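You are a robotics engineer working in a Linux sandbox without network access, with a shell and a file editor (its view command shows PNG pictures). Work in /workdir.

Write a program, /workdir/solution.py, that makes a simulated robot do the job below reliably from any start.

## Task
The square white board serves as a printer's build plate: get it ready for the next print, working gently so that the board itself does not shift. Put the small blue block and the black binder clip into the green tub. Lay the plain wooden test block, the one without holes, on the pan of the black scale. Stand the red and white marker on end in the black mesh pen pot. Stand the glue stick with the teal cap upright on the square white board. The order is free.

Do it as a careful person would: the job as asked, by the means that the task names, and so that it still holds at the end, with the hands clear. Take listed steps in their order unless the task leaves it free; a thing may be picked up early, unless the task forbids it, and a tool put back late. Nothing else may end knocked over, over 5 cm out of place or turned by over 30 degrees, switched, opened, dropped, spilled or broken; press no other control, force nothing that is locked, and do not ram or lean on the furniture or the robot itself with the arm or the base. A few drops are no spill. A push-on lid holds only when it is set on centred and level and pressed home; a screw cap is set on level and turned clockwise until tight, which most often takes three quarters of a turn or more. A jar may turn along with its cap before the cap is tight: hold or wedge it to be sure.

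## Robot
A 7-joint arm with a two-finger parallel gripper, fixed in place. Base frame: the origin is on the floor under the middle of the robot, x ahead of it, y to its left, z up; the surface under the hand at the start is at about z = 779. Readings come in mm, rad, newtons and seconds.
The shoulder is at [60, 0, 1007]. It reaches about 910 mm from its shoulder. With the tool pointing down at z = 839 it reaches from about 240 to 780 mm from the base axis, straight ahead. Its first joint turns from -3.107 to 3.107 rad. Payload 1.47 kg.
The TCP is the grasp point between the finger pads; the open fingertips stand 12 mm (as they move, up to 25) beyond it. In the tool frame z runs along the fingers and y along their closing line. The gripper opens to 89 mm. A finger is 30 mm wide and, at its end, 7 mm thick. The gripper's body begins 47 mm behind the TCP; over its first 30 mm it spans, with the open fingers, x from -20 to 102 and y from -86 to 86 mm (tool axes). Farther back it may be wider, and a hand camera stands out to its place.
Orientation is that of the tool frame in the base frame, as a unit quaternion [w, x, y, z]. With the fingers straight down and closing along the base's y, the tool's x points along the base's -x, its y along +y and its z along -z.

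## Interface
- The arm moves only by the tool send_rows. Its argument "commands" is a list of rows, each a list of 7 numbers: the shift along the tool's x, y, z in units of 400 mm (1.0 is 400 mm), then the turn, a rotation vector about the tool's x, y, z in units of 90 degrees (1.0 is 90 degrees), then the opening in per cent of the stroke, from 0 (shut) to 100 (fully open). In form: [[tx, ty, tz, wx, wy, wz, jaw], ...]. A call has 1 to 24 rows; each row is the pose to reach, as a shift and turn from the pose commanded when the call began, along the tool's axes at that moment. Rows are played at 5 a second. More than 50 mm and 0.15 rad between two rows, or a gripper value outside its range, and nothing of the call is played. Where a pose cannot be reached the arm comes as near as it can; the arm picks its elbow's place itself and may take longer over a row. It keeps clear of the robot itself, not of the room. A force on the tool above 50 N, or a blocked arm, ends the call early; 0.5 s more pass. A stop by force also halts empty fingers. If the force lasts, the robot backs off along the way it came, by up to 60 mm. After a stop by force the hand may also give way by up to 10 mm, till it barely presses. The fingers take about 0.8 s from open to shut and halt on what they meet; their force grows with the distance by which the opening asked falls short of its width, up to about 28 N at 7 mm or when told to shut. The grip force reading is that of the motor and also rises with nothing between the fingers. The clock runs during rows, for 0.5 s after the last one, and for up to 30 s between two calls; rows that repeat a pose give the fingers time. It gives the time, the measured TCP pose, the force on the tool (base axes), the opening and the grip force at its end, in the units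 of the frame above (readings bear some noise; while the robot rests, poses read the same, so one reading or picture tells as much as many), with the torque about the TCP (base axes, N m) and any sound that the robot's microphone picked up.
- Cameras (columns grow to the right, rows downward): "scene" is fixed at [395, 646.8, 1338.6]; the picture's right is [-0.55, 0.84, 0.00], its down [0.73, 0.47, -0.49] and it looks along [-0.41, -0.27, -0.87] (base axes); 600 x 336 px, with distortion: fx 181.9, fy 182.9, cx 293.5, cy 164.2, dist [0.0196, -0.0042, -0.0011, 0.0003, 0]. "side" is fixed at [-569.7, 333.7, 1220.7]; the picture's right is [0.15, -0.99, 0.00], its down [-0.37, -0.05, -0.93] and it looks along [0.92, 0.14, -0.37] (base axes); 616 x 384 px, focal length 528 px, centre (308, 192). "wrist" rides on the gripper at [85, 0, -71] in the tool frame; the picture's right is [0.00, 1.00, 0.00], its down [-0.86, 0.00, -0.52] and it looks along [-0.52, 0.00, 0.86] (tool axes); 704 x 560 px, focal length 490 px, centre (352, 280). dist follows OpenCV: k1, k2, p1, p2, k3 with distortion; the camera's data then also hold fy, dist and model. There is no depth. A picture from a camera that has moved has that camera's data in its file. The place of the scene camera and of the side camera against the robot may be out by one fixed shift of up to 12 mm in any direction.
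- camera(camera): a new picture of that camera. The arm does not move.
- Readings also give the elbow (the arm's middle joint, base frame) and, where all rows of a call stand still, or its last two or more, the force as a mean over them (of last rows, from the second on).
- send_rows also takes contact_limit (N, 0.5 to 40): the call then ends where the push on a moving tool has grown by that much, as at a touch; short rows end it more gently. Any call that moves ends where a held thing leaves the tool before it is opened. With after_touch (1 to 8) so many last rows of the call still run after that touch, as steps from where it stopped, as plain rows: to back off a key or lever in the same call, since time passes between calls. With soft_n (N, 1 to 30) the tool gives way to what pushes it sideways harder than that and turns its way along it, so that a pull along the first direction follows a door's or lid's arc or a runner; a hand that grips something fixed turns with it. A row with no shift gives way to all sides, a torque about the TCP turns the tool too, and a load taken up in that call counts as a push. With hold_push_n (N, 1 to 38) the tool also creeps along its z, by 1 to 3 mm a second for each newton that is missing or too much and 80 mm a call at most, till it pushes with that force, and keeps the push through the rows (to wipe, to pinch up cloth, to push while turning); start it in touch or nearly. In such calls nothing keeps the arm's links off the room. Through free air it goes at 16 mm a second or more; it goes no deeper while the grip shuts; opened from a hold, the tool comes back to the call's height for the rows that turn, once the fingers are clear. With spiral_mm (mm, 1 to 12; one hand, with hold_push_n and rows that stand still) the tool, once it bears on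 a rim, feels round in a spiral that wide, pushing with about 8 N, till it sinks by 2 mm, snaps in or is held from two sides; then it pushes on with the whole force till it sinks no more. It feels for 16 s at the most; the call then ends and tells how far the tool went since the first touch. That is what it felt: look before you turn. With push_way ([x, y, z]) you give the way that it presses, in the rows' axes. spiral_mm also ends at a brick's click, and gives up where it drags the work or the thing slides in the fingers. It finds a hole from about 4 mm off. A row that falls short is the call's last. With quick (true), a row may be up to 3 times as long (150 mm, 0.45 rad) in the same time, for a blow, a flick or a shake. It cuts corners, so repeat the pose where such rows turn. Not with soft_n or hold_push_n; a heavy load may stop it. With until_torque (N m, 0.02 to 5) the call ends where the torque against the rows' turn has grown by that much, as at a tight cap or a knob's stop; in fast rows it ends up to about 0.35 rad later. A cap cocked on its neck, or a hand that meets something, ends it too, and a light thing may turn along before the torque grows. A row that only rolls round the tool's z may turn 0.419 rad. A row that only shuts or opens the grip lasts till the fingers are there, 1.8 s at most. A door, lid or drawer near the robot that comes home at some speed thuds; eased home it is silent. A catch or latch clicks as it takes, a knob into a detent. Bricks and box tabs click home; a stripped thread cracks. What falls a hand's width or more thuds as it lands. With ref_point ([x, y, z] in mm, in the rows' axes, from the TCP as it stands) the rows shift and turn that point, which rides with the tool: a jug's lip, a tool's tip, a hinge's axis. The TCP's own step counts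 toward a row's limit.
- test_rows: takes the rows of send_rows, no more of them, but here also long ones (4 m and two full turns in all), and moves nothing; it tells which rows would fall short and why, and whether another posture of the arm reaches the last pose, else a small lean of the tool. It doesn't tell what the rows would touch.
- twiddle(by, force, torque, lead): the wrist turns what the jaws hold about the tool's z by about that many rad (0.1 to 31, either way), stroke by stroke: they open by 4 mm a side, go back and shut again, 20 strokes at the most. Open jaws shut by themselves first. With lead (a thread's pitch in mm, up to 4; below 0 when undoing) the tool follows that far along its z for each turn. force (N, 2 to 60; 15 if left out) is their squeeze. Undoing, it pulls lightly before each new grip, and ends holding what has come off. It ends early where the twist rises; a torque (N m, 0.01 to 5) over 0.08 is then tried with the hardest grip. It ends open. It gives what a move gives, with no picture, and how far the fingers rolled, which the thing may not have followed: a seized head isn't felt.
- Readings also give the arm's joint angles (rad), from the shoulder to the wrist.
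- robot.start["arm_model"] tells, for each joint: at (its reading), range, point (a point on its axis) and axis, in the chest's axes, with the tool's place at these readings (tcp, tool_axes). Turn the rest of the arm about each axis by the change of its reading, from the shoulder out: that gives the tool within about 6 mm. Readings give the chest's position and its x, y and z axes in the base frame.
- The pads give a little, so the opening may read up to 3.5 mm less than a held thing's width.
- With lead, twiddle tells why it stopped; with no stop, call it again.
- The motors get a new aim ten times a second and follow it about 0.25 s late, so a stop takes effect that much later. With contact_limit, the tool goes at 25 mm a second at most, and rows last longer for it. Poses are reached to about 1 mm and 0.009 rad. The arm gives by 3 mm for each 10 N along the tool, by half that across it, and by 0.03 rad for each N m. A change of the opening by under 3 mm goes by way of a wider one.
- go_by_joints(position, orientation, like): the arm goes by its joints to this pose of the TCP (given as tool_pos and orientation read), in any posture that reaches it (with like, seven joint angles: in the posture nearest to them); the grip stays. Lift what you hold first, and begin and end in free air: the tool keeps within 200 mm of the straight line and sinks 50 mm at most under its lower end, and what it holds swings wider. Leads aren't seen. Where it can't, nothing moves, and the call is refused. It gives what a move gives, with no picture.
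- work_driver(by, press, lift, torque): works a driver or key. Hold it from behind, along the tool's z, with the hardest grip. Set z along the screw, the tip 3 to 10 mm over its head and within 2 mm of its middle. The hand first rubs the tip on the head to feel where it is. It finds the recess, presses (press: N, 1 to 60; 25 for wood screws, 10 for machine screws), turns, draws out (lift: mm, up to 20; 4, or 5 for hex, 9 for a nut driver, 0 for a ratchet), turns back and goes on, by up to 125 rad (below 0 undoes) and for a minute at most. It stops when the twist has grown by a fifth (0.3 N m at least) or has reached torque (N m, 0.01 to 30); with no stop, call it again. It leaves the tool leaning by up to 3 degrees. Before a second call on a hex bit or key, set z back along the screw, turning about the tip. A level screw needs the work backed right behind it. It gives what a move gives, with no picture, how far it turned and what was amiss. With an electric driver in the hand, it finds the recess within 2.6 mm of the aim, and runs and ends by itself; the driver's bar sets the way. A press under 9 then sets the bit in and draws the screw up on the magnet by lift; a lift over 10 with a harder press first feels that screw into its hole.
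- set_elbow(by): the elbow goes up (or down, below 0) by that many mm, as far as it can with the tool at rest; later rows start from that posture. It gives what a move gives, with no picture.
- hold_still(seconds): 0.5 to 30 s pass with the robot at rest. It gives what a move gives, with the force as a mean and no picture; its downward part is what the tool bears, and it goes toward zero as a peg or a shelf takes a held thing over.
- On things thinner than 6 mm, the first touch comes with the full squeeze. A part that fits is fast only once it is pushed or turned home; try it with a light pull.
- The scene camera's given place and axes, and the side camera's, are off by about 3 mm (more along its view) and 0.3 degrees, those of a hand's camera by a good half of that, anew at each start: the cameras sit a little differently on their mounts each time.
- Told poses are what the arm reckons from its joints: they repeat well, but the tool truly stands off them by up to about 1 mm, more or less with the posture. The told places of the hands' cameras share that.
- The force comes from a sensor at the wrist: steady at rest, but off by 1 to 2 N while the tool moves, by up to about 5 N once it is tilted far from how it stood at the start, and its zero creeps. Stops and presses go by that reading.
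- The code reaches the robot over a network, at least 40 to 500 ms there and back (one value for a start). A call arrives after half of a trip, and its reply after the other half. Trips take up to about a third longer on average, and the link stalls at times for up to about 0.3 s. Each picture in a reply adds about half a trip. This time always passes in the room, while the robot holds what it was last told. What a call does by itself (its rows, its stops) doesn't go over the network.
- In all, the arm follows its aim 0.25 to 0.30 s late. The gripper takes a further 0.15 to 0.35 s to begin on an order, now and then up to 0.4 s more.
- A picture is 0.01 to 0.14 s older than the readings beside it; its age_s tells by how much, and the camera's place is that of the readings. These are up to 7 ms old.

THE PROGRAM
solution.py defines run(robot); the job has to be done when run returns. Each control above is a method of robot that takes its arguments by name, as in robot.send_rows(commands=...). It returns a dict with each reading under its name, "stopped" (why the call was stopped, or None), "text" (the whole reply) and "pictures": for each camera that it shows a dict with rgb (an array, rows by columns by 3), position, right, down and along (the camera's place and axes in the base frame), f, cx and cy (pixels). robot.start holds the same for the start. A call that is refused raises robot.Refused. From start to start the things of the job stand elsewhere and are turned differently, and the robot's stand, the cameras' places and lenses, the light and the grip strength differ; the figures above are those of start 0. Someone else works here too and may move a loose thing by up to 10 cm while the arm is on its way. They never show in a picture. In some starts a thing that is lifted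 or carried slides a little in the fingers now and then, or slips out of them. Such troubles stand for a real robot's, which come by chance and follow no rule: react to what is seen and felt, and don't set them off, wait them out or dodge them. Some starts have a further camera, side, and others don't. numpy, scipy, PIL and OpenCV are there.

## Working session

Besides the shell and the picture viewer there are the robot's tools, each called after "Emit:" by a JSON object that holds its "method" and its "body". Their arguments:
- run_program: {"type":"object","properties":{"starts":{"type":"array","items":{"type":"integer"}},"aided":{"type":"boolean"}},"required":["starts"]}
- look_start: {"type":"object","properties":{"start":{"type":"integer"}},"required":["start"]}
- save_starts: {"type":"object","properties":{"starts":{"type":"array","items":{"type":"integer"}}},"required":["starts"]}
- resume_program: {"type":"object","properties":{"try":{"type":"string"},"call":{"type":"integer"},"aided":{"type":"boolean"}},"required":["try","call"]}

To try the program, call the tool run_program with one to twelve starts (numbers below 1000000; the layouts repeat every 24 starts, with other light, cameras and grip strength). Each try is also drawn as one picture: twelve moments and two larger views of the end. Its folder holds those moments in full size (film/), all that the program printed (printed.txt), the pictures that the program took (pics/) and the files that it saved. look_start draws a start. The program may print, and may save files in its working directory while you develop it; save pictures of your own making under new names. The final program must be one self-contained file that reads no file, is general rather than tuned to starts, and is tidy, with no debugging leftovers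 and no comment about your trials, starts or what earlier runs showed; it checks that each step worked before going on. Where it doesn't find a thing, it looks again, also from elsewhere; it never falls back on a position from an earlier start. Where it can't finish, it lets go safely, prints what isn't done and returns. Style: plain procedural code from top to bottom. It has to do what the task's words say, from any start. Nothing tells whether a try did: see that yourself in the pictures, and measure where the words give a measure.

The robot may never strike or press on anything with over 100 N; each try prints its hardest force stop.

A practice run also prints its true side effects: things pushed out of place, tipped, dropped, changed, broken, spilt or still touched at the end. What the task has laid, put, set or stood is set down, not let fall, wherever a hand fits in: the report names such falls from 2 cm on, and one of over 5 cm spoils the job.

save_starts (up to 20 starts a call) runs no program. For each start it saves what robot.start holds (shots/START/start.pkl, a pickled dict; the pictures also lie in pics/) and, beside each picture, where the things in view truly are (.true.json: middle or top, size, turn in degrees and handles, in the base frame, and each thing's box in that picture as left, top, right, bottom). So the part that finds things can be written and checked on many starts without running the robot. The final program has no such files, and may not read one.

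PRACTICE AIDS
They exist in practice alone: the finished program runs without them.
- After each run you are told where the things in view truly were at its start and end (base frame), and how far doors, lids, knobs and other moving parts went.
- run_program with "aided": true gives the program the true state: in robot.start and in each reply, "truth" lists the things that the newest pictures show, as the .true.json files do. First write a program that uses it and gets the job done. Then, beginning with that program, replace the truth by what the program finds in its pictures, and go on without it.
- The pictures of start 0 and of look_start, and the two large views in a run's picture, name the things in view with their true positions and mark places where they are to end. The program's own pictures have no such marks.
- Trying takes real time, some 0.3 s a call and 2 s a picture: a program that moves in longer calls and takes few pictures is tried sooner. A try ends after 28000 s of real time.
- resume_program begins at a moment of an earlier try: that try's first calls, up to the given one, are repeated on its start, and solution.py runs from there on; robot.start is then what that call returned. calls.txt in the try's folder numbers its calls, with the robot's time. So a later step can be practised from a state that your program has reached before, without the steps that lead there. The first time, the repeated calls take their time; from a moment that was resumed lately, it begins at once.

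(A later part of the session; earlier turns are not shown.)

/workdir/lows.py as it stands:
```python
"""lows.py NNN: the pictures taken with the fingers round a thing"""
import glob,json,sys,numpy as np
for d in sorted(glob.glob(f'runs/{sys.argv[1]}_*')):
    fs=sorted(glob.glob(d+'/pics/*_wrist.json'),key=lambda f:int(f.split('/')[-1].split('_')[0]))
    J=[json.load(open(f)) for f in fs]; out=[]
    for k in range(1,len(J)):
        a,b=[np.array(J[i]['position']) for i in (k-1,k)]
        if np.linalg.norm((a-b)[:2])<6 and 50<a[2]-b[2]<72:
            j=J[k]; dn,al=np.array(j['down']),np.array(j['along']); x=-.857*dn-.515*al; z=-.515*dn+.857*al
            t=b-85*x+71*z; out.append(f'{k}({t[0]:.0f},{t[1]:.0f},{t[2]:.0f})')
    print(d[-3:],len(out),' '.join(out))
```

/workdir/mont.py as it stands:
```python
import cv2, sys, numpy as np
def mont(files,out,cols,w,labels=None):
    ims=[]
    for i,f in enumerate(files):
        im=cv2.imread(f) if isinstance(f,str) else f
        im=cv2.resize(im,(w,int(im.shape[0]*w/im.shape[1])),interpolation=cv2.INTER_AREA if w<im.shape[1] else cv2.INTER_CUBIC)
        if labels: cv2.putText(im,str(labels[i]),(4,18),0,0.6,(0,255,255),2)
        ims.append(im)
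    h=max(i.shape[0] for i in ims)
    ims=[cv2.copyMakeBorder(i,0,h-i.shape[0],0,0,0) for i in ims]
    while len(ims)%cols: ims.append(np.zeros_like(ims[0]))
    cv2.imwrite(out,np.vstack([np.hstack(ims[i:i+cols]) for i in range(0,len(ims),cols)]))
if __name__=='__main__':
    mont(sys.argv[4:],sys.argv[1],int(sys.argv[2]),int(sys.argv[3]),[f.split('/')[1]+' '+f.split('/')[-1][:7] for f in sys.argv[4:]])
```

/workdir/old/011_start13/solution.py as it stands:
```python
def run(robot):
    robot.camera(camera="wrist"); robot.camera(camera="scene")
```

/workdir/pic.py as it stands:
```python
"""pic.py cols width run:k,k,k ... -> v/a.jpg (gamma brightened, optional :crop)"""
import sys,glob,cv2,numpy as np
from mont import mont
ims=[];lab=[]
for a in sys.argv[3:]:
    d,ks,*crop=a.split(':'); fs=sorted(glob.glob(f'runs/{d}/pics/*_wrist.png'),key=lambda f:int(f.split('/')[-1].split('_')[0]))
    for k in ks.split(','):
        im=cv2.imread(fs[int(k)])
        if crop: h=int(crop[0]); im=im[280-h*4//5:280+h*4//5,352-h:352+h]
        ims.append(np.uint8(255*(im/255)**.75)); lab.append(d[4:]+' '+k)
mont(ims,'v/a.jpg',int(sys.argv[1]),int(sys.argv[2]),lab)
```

Emit:
{"method": "run_program", "body": {"starts": [273,274,275,276,277,278,279,280,281,282,283,284]}}

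```text
start 273: the program ran to its end; ended at 412 s after 312 calls; force stops 0; side effects: none; picture: runs/043_start273/film.png
truly, at the start (base frame, mm): small block eraser middle [520.0, 240.0, 789.0], turned -90.0 degrees; small parts tub middle [346.0, 443.0, 787.0], turned 102.0 degrees; binder clip middle [582.0, 271.0, 793.0], turned -43.0 degrees; wooden stop block middle [680.0, 210.0, 793.0], turned -90.0 degrees; kitchen scale pan top [698.0, 440.0, 778.0], turned -90.0 degrees; marker pen middle [506.0, 98.0, 794.0], turned -66.0 degrees; pen pot top [509.0, -87.0, 783.0], turned 134.0 degrees; glue stick middle [728.0, -182.0, 827.0], turned 112.0 degrees; square work board middle [612.0, 149.0, 782.0], turned -89.0 degrees; pen pot middle [509.0, -87.0, 828.0], turned 134.0 degrees; steel ruler middle [403.0, 179.0, 780.0], turned -90.0 degrees; sticky note middle [600.0, 148.0, 785.0], turned -84.0 degrees; thick black cable middle [384.0, -231.0, 753.0]; thick cable connector middle [584.0, -224.0, 788.0], turned 27.0 degrees
truly, at the end (base frame, mm): small block eraser middle [339.0, 471.0, 768.0], turned -78.0 degrees; small parts tub middle [346.0, 443.0, 787.0], turned 102.0 degrees; binder clip middle [346.0, 437.0, 772.0], turned -78.0 degrees; wooden stop block middle [698.0, 439.0, 786.0], turned -106.0 degrees; kitchen scale pan top [698.0, 440.0, 778.0], turned -90.0 degrees; marker pen middle [503.0, -89.0, 850.0], turned 41.0 degrees; pen pot top [509.0, -87.0, 783.0], turned 134.0 degrees; glue stick middle [548.0, 115.0, 833.0], turned 144.0 degrees; square work board middle [611.0, 149.0, 782.0], turned -89.0 degrees; pen pot middle [509.0, -87.0, 828.0], turned 134.0 degrees; sticky note middle [600.0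, 148.0, 785.0], turned -84.0 degrees; steel ruler middle [403.0, 179.0, 780.0], turned -90.0 degrees; thick cable connector middle [584.0, -224.0, 788.0], turned 27.0 degrees; unsharpened pencil middle [847.0, 79.0, 820.0], turned -171.0 degrees; unsharpened pencil middle [850.0, 113.0, 820.0], turned -171.0 degrees; unsharpened pencil middle [848.0, 145.0, 820.0], turned -171.0 degrees
truly, parts that move: kitchen scale tare button slides from 0 (shut) to 2 (open) mm: -0 at the start, -0 to -0 on the way, -0 at the end

start 274: the program ran to its end; ended at 437 s after 308 calls; force stops 0; side effects: none; picture: runs/043_start274/film.png
truly, at the start (base frame, mm): small block eraser middle [520.0, 240.0, 789.0], turned -90.0 degrees; small parts tub middle [358.0, 426.0, 787.0], turned -143.0 degrees; binder clip middle [505.0, 32.0, 793.0], turned 149.0 degrees; wooden stop block middle [680.0, 210.0, 793.0], turned -90.0 degrees; kitchen scale pan top [698.0, 440.0, 778.0], turned -90.0 degrees; marker pen middle [629.0, 58.0, 794.0], turned 36.0 degrees; pen pot top [370.0, -60.0, 783.0], turned 59.0 degrees; glue stick middle [840.0, -135.0, 827.0], turned -179.0 degrees; square work board middle [612.0, 149.0, 782.0], turned -89.0 degrees; steel ruler middle [403.0, 179.0, 780.0], turned -90.0 degrees; pen pot middle [370.0, -60.0, 828.0], turned 59.0 degrees; sticky note middle [600.0, 148.0, 785.0], turned -84.0 degrees; kitchen scale tare button middle [594.0, 385.0, 779.0], slid to -0.0 (shut 0.0, open 2.0)
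truly, at the end (base frame, mm): small block eraser middle [381.0, 445.0, 768.0], turned 38.0 degrees; small parts tub middle [358.0, 426.0, 787.0], turned -143.0 degrees; binder clip middle [351.0, 423.0, 772.0], turned 38.0 degrees; wooden stop block middle [698.0, 440.0, 786.0], turned -105.0 degrees; kitchen scale pan top [698.0, 440.0, 778.0], turned -90.0 degrees; marker pen middle [370.0, -49.0, 850.0], turned -92.0 degrees; pen pot top [370.0, -60.0, 783.0], turned 59.0 degrees; glue stick middle [559.0, 99.0, 833.0], turned -154.0 degrees; square work board middle [612.0, 149.0, 782.0], turned -89.0 degrees; pen pot middle [370.0, -60.0, 828.0], turned 59.0 degrees; sticky note middle [600.0, 148.0, 785.0], turned -84.0 degrees; thick cable connector middle [584.0, -224.0, 788.0], turned 27.0 degrees; steel ruler middle [403.0, 179.0, 780.0], turned -90.0 degrees; unsharpened pencil middle [847.0, 79.0, 820.0], turned -171.0 degrees; unsharpened pencil middle [850.0, 113.0, 820.0], turned -171.0 degrees; unsharpened pencil middle [848.0, 145.0, 820.0], turned -171.0 degrees
truly, parts that move: kitchen scale tare button slides from 0 (shut) to 2 (open) mm: -0 at the start, -0 to -0 on the way, -0 at the end

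start 275: the program ran to its end; ended at 465 s after 309 calls; force stops 0; side effects: none; picture: runs/043_start275/film.png
truly, at the start (base frame, mm): small block eraser middle [198.0, 537.0, 789.0], turned -45.0 degrees; small parts tub middle [24.0, 640.0, 787.0], turned -141.0 degrees; binder clip middle [239.0, 586.0, 793.0], turned 0.0 degrees; wooden stop block middle [332.0, 629.0, 793.0], turned -45.0 degrees; kitchen scale pan top [182.0, 805.0, 778.0], turned -45.0 degrees; marker pen middle [366.0, 441.0, 794.0], turned 72.0 degrees; pen pot top [569.0, 395.0, 783.0], turned -32.0 degrees; glue stick middle [655.0, 477.0, 827.0], turned 140.0 degrees; square work board middle [327.0, 538.0, 782.0], turned -44.0 degrees; steel ruler middle [158.0, 412.0, 780.0], turned -44.0 degrees; sharpener rotor middle [-154.0, 752.0, 874.0], turned to -0.0 degrees (shut 0.0, open 360.0); small barrel plug middle [-122.0, 708.0, 781.0], turned 39.0 degrees; electric pencil sharpener middle [-154.0, 752.0, 840.0], turned -51.0 degrees; shavings bin middle [-173.0, 752.0, 859.0], turned -51.0 degrees
truly, at the end (base frame, mm): small block eraser middle [1.0, 621.0, 768.0], turned -141.0 degrees; small parts tub middle [24.0, 640.0, 787.0], turned -141.0 degrees; binder clip middle [29.0, 644.0, 772.0], turned 39.0 degrees; wooden stop block middle [182.0, 805.0, 786.0], turned -75.0 degrees; kitchen scale pan top [182.0, 805.0, 778.0], turned -45.0 degrees; marker pen middle [565.0, 390.0, 850.0], turned 65.0 degrees; pen pot top [569.0, 396.0, 783.0], turned -32.0 degrees; glue stick middle [370.0, 513.0, 833.0], turned 160.0 degrees; square work board middle [327.0, 538.0, 782.0], turned -44.0 degrees; pen pot middle [569.0, 396.0, 828.0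], turned -32.0 degrees; sticky note middle [319.0, 529.0, 785.0], turned -39.0 degrees; unsharpened pencil middle [543.0, 655.0, 820.0], turned -126.0 degrees; unsharpened pencil middle [521.0, 682.0, 820.0], turned -126.0 degrees; unsharpened pencil middle [496.0, 702.0, 820.0], turned -126.0 degrees; thick cable connector middle [571.0, 255.0, 788.0], turned 72.0 degrees; unsharpened pencil middle [474.0, 724.0, 820.0], turned -126.0 degrees
truly, parts that move: sharpener rotor turns from 0 (shut) to 360 (open) degrees: -0 at the start, -0 to -0 on the way, -0 at the end; kitchen scale tare button slides from 0 (shut) to 2 (open) mm: -0 at the start, -0 to -0 on the way, -0 at the end; bin handle turns from 0 (shut) to 150 (open) degrees: -0 at the start, -0 to -0 on the way, -0 at the end

start 276: the program ran to its end; ended at 471 s after 351 calls; force stops 0; side effects: none; picture: runs/043_start276/film.png
truly, at the start (base frame, mm): small block eraser middle [470.0, 290.0, 789.0], turned -90.0 degrees; small parts tub middle [369.0, 497.0, 787.0], turned -160.0 degrees; binder clip middle [439.0, 206.0, 793.0], turned 129.0 degrees; wooden stop block middle [630.0, 260.0, 793.0], turned -90.0 degrees; kitchen scale pan top [648.0, 490.0, 778.0], turned -90.0 degrees; marker pen middle [508.0, 100.0, 794.0], turned 34.0 degrees; pen pot top [316.0, -71.0, 783.0], turned 139.0 degrees; glue stick middle [671.0, -87.0, 827.0], turned 78.0 degrees; square work board middle [562.0, 199.0, 782.0], turned -89.0 degrees; shavings bin middle [360.0, 703.0, 859.0], turned -96.0 degrees; electric pencil sharpener middle [373.0, 691.0, 840.0], turned -96.0 degrees; small barrel plug middle [364.0, 637.0, 781.0], turned -6.0 degrees; steel ruler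 middle [353.0, 229.0, 780.0], turned -90.0 degrees; kitchen scale tare button middle [544.0, 435.0, 779.0], slid to -0.0 (shut 0.0, open 2.0)
truly, at the end (base frame, mm): small block eraser middle [397.0, 505.0, 768.0], turned -161.0 degrees; small parts tub middle [369.0, 497.0, 787.0], turned -160.0 degrees; binder clip middle [364.0, 491.0, 772.0], turned 19.0 degrees; wooden stop block middle [649.0, 490.0, 786.0], turned -105.0 degrees; kitchen scale pan top [648.0, 490.0, 778.0], turned -90.0 degrees; marker pen middle [313.0, -77.0, 850.0], turned 80.0 degrees; pen pot top [316.0, -71.0, 783.0], turned 139.0 degrees; glue stick middle [569.0, 135.0, 833.0], turned 100.0 degrees; square work board middle [562.0, 199.0, 782.0], turned -89.0 degrees; sticky note middle [550.0, 198.0, 785.0], turned -84.0 degrees; unsharpened pencil middle [797.0, 129.0, 820.0], turned -171.0 degrees; thick cable connector middle [534.0, -174.0, 788.0], turned 27.0 degrees; unsharpened pencil middle [800.0, 163.0, 820.0], turned -171.0 degrees; unsharpened pencil middle [798.0, 195.0, 820.0], turned -171.0 degrees; pen pot middle [316.0, -71.0, 828.0], turned 139.0 degrees; unsharpened pencil middle [797.0, 226.0, 820.0], turned -171.0 degrees
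truly, parts that move: kitchen scale tare button slides from 0 (shut) to 2 (open) mm: -0 at the start, -0 to -0 on the way, -0 at the end

start 277: the program ran to its end; ended at 504 s after 399 calls; force stops 0; side effects: none; picture: runs/043_start277/film.png
truly, at the start (base frame, mm): small block eraser middle [268.0, 538.0, 789.0], turned -45.0 degrees; small parts tub middle [8.0, 598.0, 787.0], turned 0.0 degrees; binder clip middle [378.0, 395.0, 793.0], turned 64.0 degrees; wooden stop block middle [403.0, 629.0, 793.0], turned -45.0 degrees; kitchen scale pan top [253.0, 805.0, 778.0], turned -45.0 degrees; marker pen middle [504.0, 496.0, 794.0], turned -144.0 degrees; pen pot top [373.0, 211.0, 783.0], turned -51.0 degrees; glue stick middle [468.0, 156.0, 827.0], turned 63.0 degrees; square work board middle [398.0, 538.0, 782.0], turned -44.0 degrees; pen pot middle [373.0, 211.0, 828.0], turned -51.0 degrees; sticky note middle [390.0, 529.0, 785.0], turned -39.0 degrees; steel ruler middle [229.0, 412.0, 780.0], turned -44.0 degrees; thick cable connector middle [642.0, 255.0, 788.0], turned 72.0 degrees; thick black cable middle [505.0, 108.0, 753.0]; unsharpened pencil middle [614.0, 655.0, 820.0], turned -126.0 degrees
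truly, at the end (base frame, mm): small block eraser middle [-20.0, 599.0, 768.0], turned 0.0 degrees; small parts tub middle [8.0, 598.0, 787.0], turned 0.0 degrees; binder clip middle [15.0, 599.0, 772.0], turned 180.0 degrees; wooden stop block middle [253.0, 806.0, 786.0], turned -90.0 degrees; kitchen scale pan top [253.0, 805.0, 778.0], turned -45.0 degrees; marker pen middle [374.0, 209.0, 850.0], turned -99.0 degrees; glue stick middle [407.0, 455.0, 833.0], turned 102.0 degrees; square work board middle [398.0, 538.0, 782.0], turned -44.0 degrees; pen pot middle [373.0, 211.0, 828.0], turned -51.0 degrees; sticky note middle [390.0, 529.0, 785.0], turned -39.0 degrees; thick cable connector middle [642.0, 255.0, 788.0], turned 72.0 degrees; steel ruler middle [229.0, 412.0, 780.0], turned -44.0 degrees; unsharpened pencil middle [614.0, 655.0, 820.0], turned -126.0 degrees; unsharpened pencil middle [591.0, 682.0, 820.0], turned -126.0 degrees; unsharpened pencil middle [567.0, 702.0, 820.0], turned -126.0 degrees; thick black cable middle [505.0, 108.0, 753.0]
truly, parts that move: kitchen scale tare button slides from 0 (shut) to 2 (open) mm: -0 at the start, -0 to -0 on the way, -0 at the end

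start 278: the program ran to its end; ended at 449 s after 302 calls; force stops 0; side effects: none; picture: runs/043_start278/film.png
truly, at the start (base frame, mm): small block eraser middle [233.0, 573.0, 789.0], turned -45.0 degrees; small parts tub middle [-1.0, 581.0, 787.0], turned -118.0 degrees; binder clip middle [387.0, 432.0, 793.0], turned 175.0 degrees; wooden stop block middle [368.0, 665.0, 793.0], turned -45.0 degrees; kitchen scale pan top [218.0, 840.0, 778.0], turned -45.0 degrees; marker pen middle [476.0, 559.0, 794.0], turned 14.0 degrees; pen pot top [529.0, 392.0, 783.0], turned -144.0 degrees; glue stick middle [644.0, 398.0, 827.0], turned 120.0 degrees; square work board middle [362.0, 573.0, 782.0], turned -44.0 degrees; pen pot middle [529.0, 392.0, 828.0], turned -144.0 degrees; sticky note middle [355.0, 564.0, 785.0], turned -39.0 degrees; steel ruler middle [194.0, 447.0, 780.0], turned -45.0 degrees; thick cable connector middle [607.0, 290.0, 788.0], turned 72.0 degrees; thick black cable middle [470.0, 144.0, 753.0]
truly, at the end (base frame, mm): small block eraser middle [-16.0, 557.0, 768.0], turned -119.0 degrees; small parts tub middle [-1.0, 582.0, 787.0], turned -118.0 degrees; binder clip middle [4.0, 587.0, 772.0], turned 62.0 degrees; wooden stop block middle [219.0, 840.0, 786.0], turned -105.0 degrees; kitchen scale pan top [218.0, 840.0, 778.0], turned -45.0 degrees; marker pen middle [528.0, 389.0, 850.0], turned 101.0 degrees; pen pot top [529.0, 392.0, 783.0], turned -144.0 degrees; glue stick middle [362.0, 502.0, 833.0], turned 144.0 degrees; square work board middle [362.0, 573.0, 782.0], turned -44.0 degrees; pen pot middle [529.0, 392.0, 828.0], turned -144.0 degrees; sticky note middle [355.0, 564.0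, 785.0], turned -39.0 degrees; thick cable connector middle [607.0, 290.0, 788.0], turned 72.0 degrees; steel ruler middle [194.0, 447.0, 780.0], turned -45.0 degrees; unsharpened pencil middle [579.0, 690.0, 820.0], turned -126.0 degrees; unsharpened pencil middle [556.0, 717.0, 820.0], turned -126.0 degrees; unsharpened pencil middle [532.0, 737.0, 820.0], turned -126.0 degrees
truly, parts that move: kitchen scale tare button slides from 0 (shut) to 2 (open) mm: -0 at the start, -0 to -0 on the way, -0 at the end

start 279: the program ran to its end; ended at 486 s after 382 calls; force stops 0; side effects: none; picture: runs/043_start279/film.png
truly, at the start (base frame, mm): small block eraser middle [520.0, 240.0, 789.0], turned -90.0 degrees; small parts tub middle [358.0, 466.0, 787.0], turned -14.0 degrees; binder clip middle [490.0, 116.0, 793.0], turned 9.0 degrees; wooden stop block middle [680.0, 210.0, 793.0], turned -90.0 degrees; kitchen scale pan top [698.0, 440.0, 778.0], turned -90.0 degrees; marker pen middle [533.0, 28.0, 794.0], turned -150.0 degrees; pen pot top [370.0, -128.0, 783.0], turned -89.0 degrees; glue stick middle [721.0, -92.0, 827.0], turned 171.0 degrees; square work board middle [612.0, 149.0, 782.0], turned -89.0 degrees; steel ruler middle [403.0, 179.0, 780.0], turned -90.0 degrees; pen pot middle [370.0, -128.0, 828.0], turned -89.0 degrees; sticky note middle [600.0, 148.0, 785.0], turned -84.0 degrees
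truly, at the end (base frame, mm): small block eraser middle [329.0, 472.0, 768.0], turned -13.0 degrees; small parts tub middle [358.0, 466.0, 787.0], turned -14.0 degrees; binder clip middle [364.0, 464.0, 772.0], turned -14.0 degrees; wooden stop block middle [699.0, 440.0, 786.0], turned -105.0 degrees; kitchen scale pan top [698.0, 440.0, 778.0], turned -90.0 degrees; marker pen middle [368.0, -127.0, 850.0], turned 92.0 degrees; pen pot top [370.0, -128.0, 783.0], turned -89.0 degrees; glue stick middle [548.0, 116.0, 833.0], turned 151.0 degrees; square work board middle [612.0, 149.0, 782.0], turned -89.0 degrees; sticky note middle [600.0, 148.0, 785.0], turned -84.0 degrees; pen pot middle [370.0, -128.0, 828.0], turned -89.0 degrees; steel ruler middle [403.0, 179.0, 780.0], turned -90.0 degrees; thick cable connector middle [584.0, -224.0, 788.0], turned 27.0 degrees; unsharpened pencil middle [847.0, 79.0, 820.0], turned -171.0 degrees; unsharpened pencil middle [850.0, 113.0, 820.0], turned -171.0 degrees; unsharpened pencil middle [848.0, 145.0, 820.0], turned -171.0 degrees
truly, parts that move: kitchen scale tare button slides from 0 (shut) to 2 (open) mm: -0 at the start, -0 to -0 on the way, -0 at the end

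start 280: the program ran to its end; ended at 450 s after 317 calls; force stops 0; side effects: none; picture: runs/043_start280/film.png
truly, at the start (base frame, mm): small block eraser middle [570.0, 240.0, 789.0], turned -90.0 degrees; small parts tub middle [532.0, 442.0, 787.0], turned -94.0 degrees; binder clip middle [643.0, 238.0, 793.0], turned -9.0 degrees; wooden stop block middle [730.0, 210.0, 793.0], turned -90.0 degrees; kitchen scale pan top [748.0, 440.0, 778.0], turned -90.0 degrees; marker pen middle [726.0, 47.0, 794.0], turned -149.0 degrees; pen pot top [443.0, -48.0, 783.0], turned -166.0 degrees; glue stick middle [543.0, -171.0, 827.0], turned -130.0 degrees; square work board middle [662.0, 149.0, 782.0], turned -89.0 degrees; pen pot middle [443.0, -48.0, 828.0], turned -166.0 degrees; thick black cable middle [434.0, -231.0, 753.0]; thick cable connector middle [634.0, -224.0, 788.0], turned 27.0 degrees
truly, at the end (base frame, mm): small block eraser middle [535.0, 470.0, 768.0], turned -94.0 degrees; small parts tub middle [532.0, 442.0, 787.0], turned -94.0 degrees; binder clip middle [532.0, 434.0, 772.0], turned 86.0 degrees; wooden stop block middle [749.0, 442.0, 786.0], turned -135.0 degrees; kitchen scale pan top [748.0, 440.0, 778.0], turned -90.0 degrees; marker pen middle [441.0, -39.0, 850.0], turned -73.0 degrees; pen pot top [443.0, -48.0, 783.0], turned -166.0 degrees; glue stick middle [582.0, 130.0, 833.0], turned -94.0 degrees; square work board middle [661.0, 149.0, 782.0], turned -89.0 degrees; pen pot middle [443.0, -48.0, 828.0], turned -166.0 degrees; sticky note middle [650.0, 148.0, 785.0], turned -84.0 degrees; steel ruler middle [453.0, 179.0, 780.0], turned -90.0 degrees; thick cable connector middle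 [634.0, -224.0, 788.0], turned 27.0 degrees; unsharpened pencil middle [897.0, 79.0, 820.0], turned -171.0 degrees; unsharpened pencil middle [900.0, 113.0, 820.0], turned -171.0 degrees; unsharpened pencil middle [898.0, 145.0, 820.0], turned -171.0 degrees
truly, parts that move: kitchen scale tare button slides from 0 (shut) to 2 (open) mm: -0 at the start, -0 to -0 on the way, -0 at the end; clamp lever turns from -3 (shut) to 75 (open) degrees: -3 at the start, -3 to -3 on the way, -3 at the end

start 281: the program ran to its end; ended at 450 s after 298 calls; force stops 0; side effects: none; picture: runs/043_start281/film.png
truly, at the start (base frame, mm): small block eraser middle [268.0, 538.0, 789.0], turned -45.0 degrees; small parts tub middle [6.0, 590.0, 787.0], turned 97.0 degrees; binder clip middle [343.0, 572.0, 793.0], turned 170.0 degrees; wooden stop block middle [403.0, 629.0, 793.0], turned -45.0 degrees; kitchen scale pan top [253.0, 805.0, 778.0], turned -45.0 degrees; marker pen middle [416.0, 425.0, 794.0], turned 11.0 degrees; pen pot top [484.0, 194.0, 783.0], turned 50.0 degrees; glue stick middle [665.0, 470.0, 827.0], turned -29.0 degrees; square work board middle [398.0, 538.0, 782.0], turned -44.0 degrees; steel ruler middle [229.0, 412.0, 780.0], turned -44.0 degrees
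truly, at the end (base frame, mm): small block eraser middle [2.0, 619.0, 768.0], turned -84.0 degrees; small parts tub middle [6.0, 591.0, 787.0], turned 97.0 degrees; binder clip middle [5.0, 584.0, 772.0], turned 97.0 degrees; wooden stop block middle [253.0, 804.0, 786.0], turned -90.0 degrees; kitchen scale pan top [253.0, 805.0, 778.0], turned -45.0 degrees; marker pen middle [481.0, 186.0, 850.0], turned 86.0 degrees; pen pot top [484.0, 194.0, 783.0], turned 50.0 degrees; glue stick middle [398.0, 467.0, 833.0], turned -14.0 degrees; square work board middle [398.0, 538.0, 782.0], turned -44.0 degrees; sticky note middle [390.0, 529.0, 785.0], turned -39.0 degrees; pen pot middle [484.0, 194.0, 828.0], turned 50.0 degrees; steel ruler middle [229.0, 412.0, 780.0], turned -44.0 degrees; thick cable connector middle [642.0, 255.0, 788.0], turned 72.0 degrees; unsharpened pencil middle [614.0, 655.0, 820.0], turned -126.0 degrees; unsharpened pencil middle [591.0, 682.0, 820.0], turned -126.0 degrees; unsharpened pencil middle [567.0, 702.0, 820.0], turned -126.0 degrees
truly, parts that move: kitchen scale tare button slides from 0 (shut) to 2 (open) mm: -0 at the start, -0 to -0 on the way, -0 at the end

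start 282: the program ran to its end; ended at 581 s after 332 calls; force stops 0; side effects: none; picture: runs/043_start282/film.png
truly, at the start (base frame, mm): small block eraser middle [470.0, 290.0, 789.0], turned -90.0 degrees; small parts tub middle [422.0, 466.0, 787.0], turned 31.0 degrees; binder clip middle [628.0, 88.0, 793.0], turned -176.0 degrees; wooden stop block middle [630.0, 260.0, 793.0], turned -90.0 degrees; kitchen scale pan top [648.0, 490.0, 778.0], turned -90.0 degrees; marker pen middle [468.0, 84.0, 794.0], turned -166.0 degrees; pen pot top [471.0, -31.0, 783.0], turned -103.0 degrees; glue stick middle [627.0, -9.0, 827.0], turned 110.0 degrees; square work board middle [562.0, 199.0, 782.0], turned -89.0 degrees; pen pot middle [471.0, -31.0, 828.0], turned -103.0 degrees; thick cable connector middle [534.0, -174.0, 788.0], turned 27.0 degrees; thick black cable middle [333.0, -181.0, 753.0]; thin lead connector middle [551.0, -271.0, 784.0], turned 30.0 degrees
truly, at the end (base frame, mm): small block eraser middle [448.0, 482.0, 768.0], turned 32.0 degrees; small parts tub middle [422.0, 466.0, 787.0], turned 31.0 degrees; binder clip middle [419.0, 459.0, 772.0], turned 31.0 degrees; wooden stop block middle [649.0, 489.0, 786.0], turned -105.0 degrees; kitchen scale pan top [648.0, 490.0, 778.0], turned -90.0 degrees; marker pen middle [465.0, -36.0, 850.0], turned 57.0 degrees; pen pot top [471.0, -31.0, 783.0], turned -103.0 degrees; glue stick middle [557.0, 133.0, 833.0], turned 125.0 degrees; square work board middle [562.0, 199.0, 782.0], turned -89.0 degrees; pen pot middle [471.0, -31.0, 828.0], turned -103.0 degrees; sticky note middle [550.0, 198.0, 785.0], turned -84.0 degrees; thick cable connector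 middle [534.0, -174.0, 788.0], turned 27.0 degrees; unsharpened pencil middle [797.0, 129.0, 820.0], turned -171.0 degrees; unsharpened pencil middle [800.0, 163.0, 820.0], turned -171.0 degrees; unsharpened pencil middle [798.0, 195.0, 820.0], turned -171.0 degrees; unsharpened pencil middle [797.0, 226.0, 820.0], turned -171.0 degrees
truly, parts that move: sharpener rotor turns from 0 (shut) to 360 (open) degrees: -0 at the start, -0 to -0 on the way, -0 at the end; kitchen scale tare button slides from 0 (shut) to 2 (open) mm: -0 at the start, -0 to -0 on the way, -0 at the end

start 283: the program ran to its end; ended at 390 s after 310 calls; force stops 0; side effects: none; picture: runs/043_start283/film.png
truly, at the start (base frame, mm): small block eraser middle [520.0, 240.0, 789.0], turned -90.0 degrees; small parts tub middle [369.0, 440.0, 787.0], turned 88.0 degrees; binder clip middle [512.0, 22.0, 793.0], turned 123.0 degrees; wooden stop block middle [680.0, 210.0, 793.0], turned -90.0 degrees; kitchen scale pan top [698.0, 440.0, 778.0], turned -90.0 degrees; marker pen middle [641.0, 51.0, 794.0], turned -95.0 degrees; pen pot top [529.0, -114.0, 783.0], turned 96.0 degrees; glue stick middle [622.0, -177.0, 827.0], turned -174.0 degrees; square work board middle [612.0, 149.0, 782.0], turned -89.0 degrees; steel ruler middle [403.0, 179.0, 780.0], turned -90.0 degrees; sticky note middle [600.0, 148.0, 785.0], turned -84.0 degrees; pen pot middle [529.0, -114.0, 828.0], turned 96.0 degrees; kitchen scale tare button middle [594.0, 385.0, 779.0], slid to -0.0 (shut 0.0, open 2.0)
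truly, at the end (base frame, mm): small block eraser middle [370.0, 467.0, 768.0], turned -92.0 degrees; small parts tub middle [369.0, 440.0, 787.0], turned 88.0 degrees; binder clip middle [368.0, 433.0, 772.0], turned 88.0 degrees; wooden stop block middle [699.0, 441.0, 786.0], turned -105.0 degrees; kitchen scale pan top [698.0, 440.0, 778.0], turned -90.0 degrees; marker pen middle [524.0, -116.0, 850.0], turned 41.0 degrees; pen pot top [529.0, -114.0, 783.0], turned 96.0 degrees; glue stick middle [608.0, 87.0, 833.0], turned -152.0 degrees; square work board middle [612.0, 149.0, 782.0], turned -89.0 degrees; pen pot middle [529.0, -114.0, 828.0], turned 96.0 degrees; sticky note middle [600.0, 148.0, 785.0], turned -84.0 degrees; thick cable connector middle [584.0, -224.0, 788.0], turned 27.0 degrees; unsharpened pencil middle [847.0, 79.0, 820.0], turned -171.0 degrees; unsharpened pencil middle [850.0, 113.0, 820.0], turned -171.0 degrees; unsharpened pencil middle [848.0, 145.0, 820.0], turned -171.0 degrees; steel ruler middle [403.0, 179.0, 780.0], turned -90.0 degrees
truly, parts that move: kitchen scale tare button slides from 0 (shut) to 2 (open) mm: -0 at the start, -0 to -0 on the way, -0 at the end

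start 284: the program ran to its end; ended at 424 s after 309 calls; force stops 0; side effects: none; picture: runs/043_start284/film.png
truly, at the start (base frame, mm): small block eraser middle [570.0, 240.0, 789.0], turned -90.0 degrees; small parts tub middle [404.0, 476.0, 787.0], turned -93.0 degrees; binder clip middle [628.0, 219.0, 793.0], turned -19.0 degrees; wooden stop block middle [730.0, 210.0, 793.0], turned -90.0 degrees; kitchen scale pan top [748.0, 440.0, 778.0], turned -90.0 degrees; marker pen middle [683.0, 19.0, 794.0], turned -15.0 degrees; pen pot top [418.0, -43.0, 783.0], turned 1.0 degrees; glue stick middle [634.0, -103.0, 827.0], turned -169.0 degrees; square work board middle [662.0, 149.0, 782.0], turned -89.0 degrees; steel ruler middle [453.0, 179.0, 780.0], turned -90.0 degrees; pen pot middle [418.0, -43.0, 828.0], turned 1.0 degrees; sticky note middle [650.0, 148.0, 785.0], turned -84.0 degrees; kitchen scale tare button middle [644.0, 385.0, 779.0], slid to -0.0 (shut 0.0, open 2.0)
truly, at the end (base frame, mm): small block eraser middle [405.0, 504.0, 768.0], turned -93.0 degrees; small parts tub middle [404.0, 476.0, 787.0], turned -92.0 degrees; binder clip middle [403.0, 468.0, 772.0], turned 88.0 degrees; wooden stop block middle [749.0, 439.0, 786.0], turned -120.0 degrees; kitchen scale pan top [748.0, 440.0, 778.0], turned -90.0 degrees; marker pen middle [413.0, -49.0, 850.0], turned 72.0 degrees; pen pot top [418.0, -43.0, 783.0], turned 1.0 degrees; glue stick middle [598.0, 112.0, 833.0], turned -145.0 degrees; square work board middle [662.0, 149.0, 782.0], turned -89.0 degrees; pen pot middle [418.0, -43.0, 828.0], turned 1.0 degrees; sticky note middle [650.0, 148.0, 785.0], turned -84.0 degrees; steel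 ruler middle [453.0, 179.0, 780.0], turned -90.0 degrees; thick cable connector middle [634.0, -224.0, 788.0], turned 27.0 degrees; unsharpened pencil middle [897.0, 79.0, 820.0], turned -171.0 degrees; unsharpened pencil middle [900.0, 113.0, 820.0], turned -171.0 degrees; unsharpened pencil middle [898.0, 145.0, 820.0], turned -171.0 degrees
truly, parts that move: kitchen scale tare button slides from 0 (shut) to 2 (open) mm: -0 at the start, -0 to -0 on the way, -0 at the end; sharpener rotor turns from 0 (shut) to 360 (open) degrees: -0 at the start, -0 to -0 on the way, -0 at the end
```

```bash
cd /workdir && python lows.py 043; cmp solution.py runs/043_start284/solution.py && echo same
```

```text
273 5 21(572,260,811) 31(519,241,811) 42(680,202,813) 54(487,143,812) 65(727,-182,859)
274 5 21(513,47,811) 31(521,242,811) 41(681,202,813) 51(589,31,812) 62(838,-133,859)
275 5 21(238,571,811) 31(196,537,811) 42(340,621,814) 53(379,488,813) 64(651,474,860)
276 6 21(451,211,811) 33(455,215,811) 43(471,290,812) 54(632,250,815) 65(549,127,813) 76(673,-89,860)
277 7 21(391,390,811) 31(269,538,811) 42(413,621,814) 53(543,526,812) 65(546,329,807) 77(477,484,812) 88(468,157,860)
278 5 21(387,448,811) 31(233,574,811) 41(378,655,814) 52(428,552,812) 63(642,400,860)
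279 8 21(492,100,810) 31(519,240,811) 42(679,199,813) 53(575,51,812) 59(588,54,812) 70(721,-93,861) 75(691,-180,806) 81(603,-94,806)
280 5 21(642,223,811) 31(571,239,812) 42(732,196,815) 53(687,19,813) 64(544,-173,860)
281 5 21(345,587,811) 31(268,537,812) 41(411,620,815) 51(368,417,813) 62(662,468,860)
282 6 21(629,99,815) 27(575,100,811) 37(470,291,812) 48(630,251,813) 59(513,95,813) 70(627,-8,860)
283 5 21(525,31,811) 31(520,242,812) 42(679,201,814) 54(646,100,813) 65(621,-175,861)
284 5 21(623,204,811) 31(570,241,811) 42(731,196,814) 53(637,32,813) 64(634,-103,860)
same
```

View /workdir/runs/043_start277/film.png

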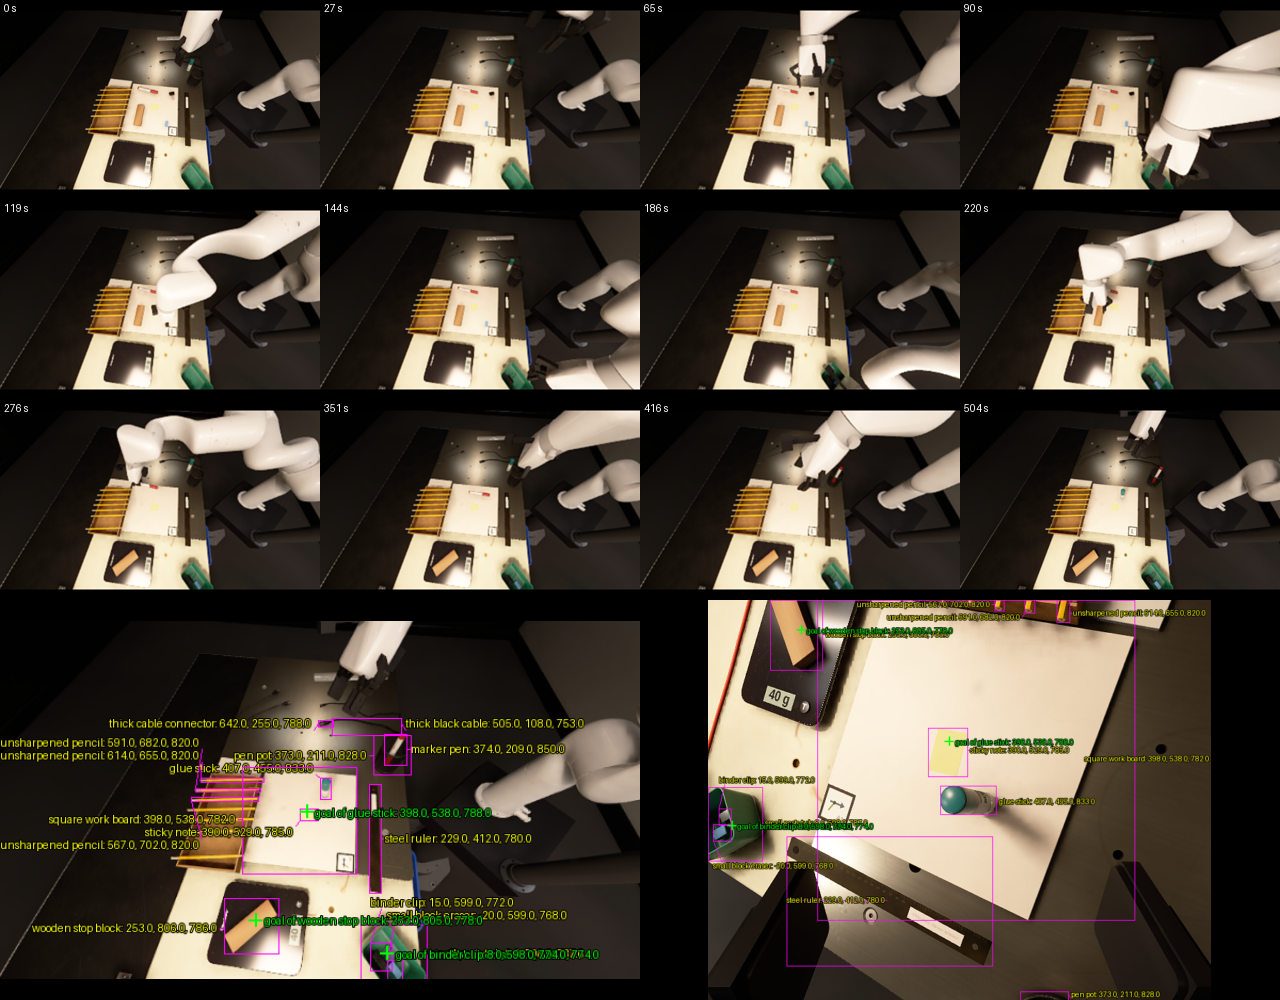

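```bash
cd /workdir && python pic.py 5 250 043_start276:21,33 043_start277:53,65,77 043_start279:53,70,75,81 043_start282:21; python - <<'EOF'
for d,k in (('276',21),('277',53),('277',65),('279',53),('279',70),('279',75),('279',81),('282',21)):
    L=[l.split() for l in open(f'/workdir/runs/043_start{d}/calls.txt')]
    i=[n for n,l in enumerate(L) if l[3]=='camera'][k-1]
    print(d,k,' '.join(f"{l[3][0]}{float(l[1])-float(p[1]):.1f}" for p,l in zip(L[i:i+14],L[i+1:i+15])))
EOF
```

```text
276 21 s2.1 s1.4 t0.3 s3.4 t0.1 s3.9 c0.1 t0.2 s2.0 c0.2 t0.2 s2.2 c0.1 t0.2
277 53 s1.6 s1.6 t0.2 s4.3 t0.1 s4.8 c0.0 t0.3 s2.0 c0.0 s1.0 g2.2 t0.1 s1.8
277 65 s1.6 s1.6 t0.2 s5.5 t0.0 s5.4 t0.1 s1.1 c0.1 t0.2 s2.8 c0.0 s1.0 g2.0
279 53 s1.6 s1.3 t0.1 s3.0 c0.0 t0.3 s1.8 c0.0 t0.2 s2.4 c0.1 t0.1 s3.4 c0.0
279 70 s1.6 s1.4 t0.2 s0.9 t0.1 s3.0 c0.0 t0.1 s2.6 c0.0 t0.3 s1.9 c0.0 t1.8
279 75 s1.6 s1.4 t0.3 s4.7 t0.1 s5.2 c0.0 t0.1 s1.8 c0.0 t0.2 s2.0 c0.1 t0.2
279 81 s1.6 s1.4 t0.3 s5.4 t0.1 s1.3 s3.9 s1.3 s1.3 t0.1 s5.3 t0.1 s1.0 c0.0
282 21 s1.9 t0.5 s4.2 c0.5 t0.7 s2.3 c0.5 t0.7 s3.7 c0.4 t1.3 s2.4 c0.5 t2.2
```

View /workdir/v/a.jpg

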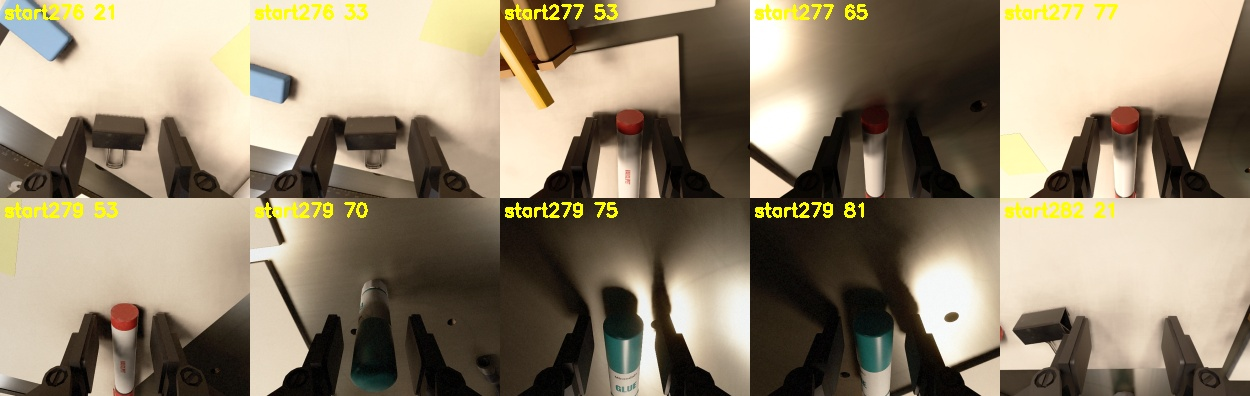

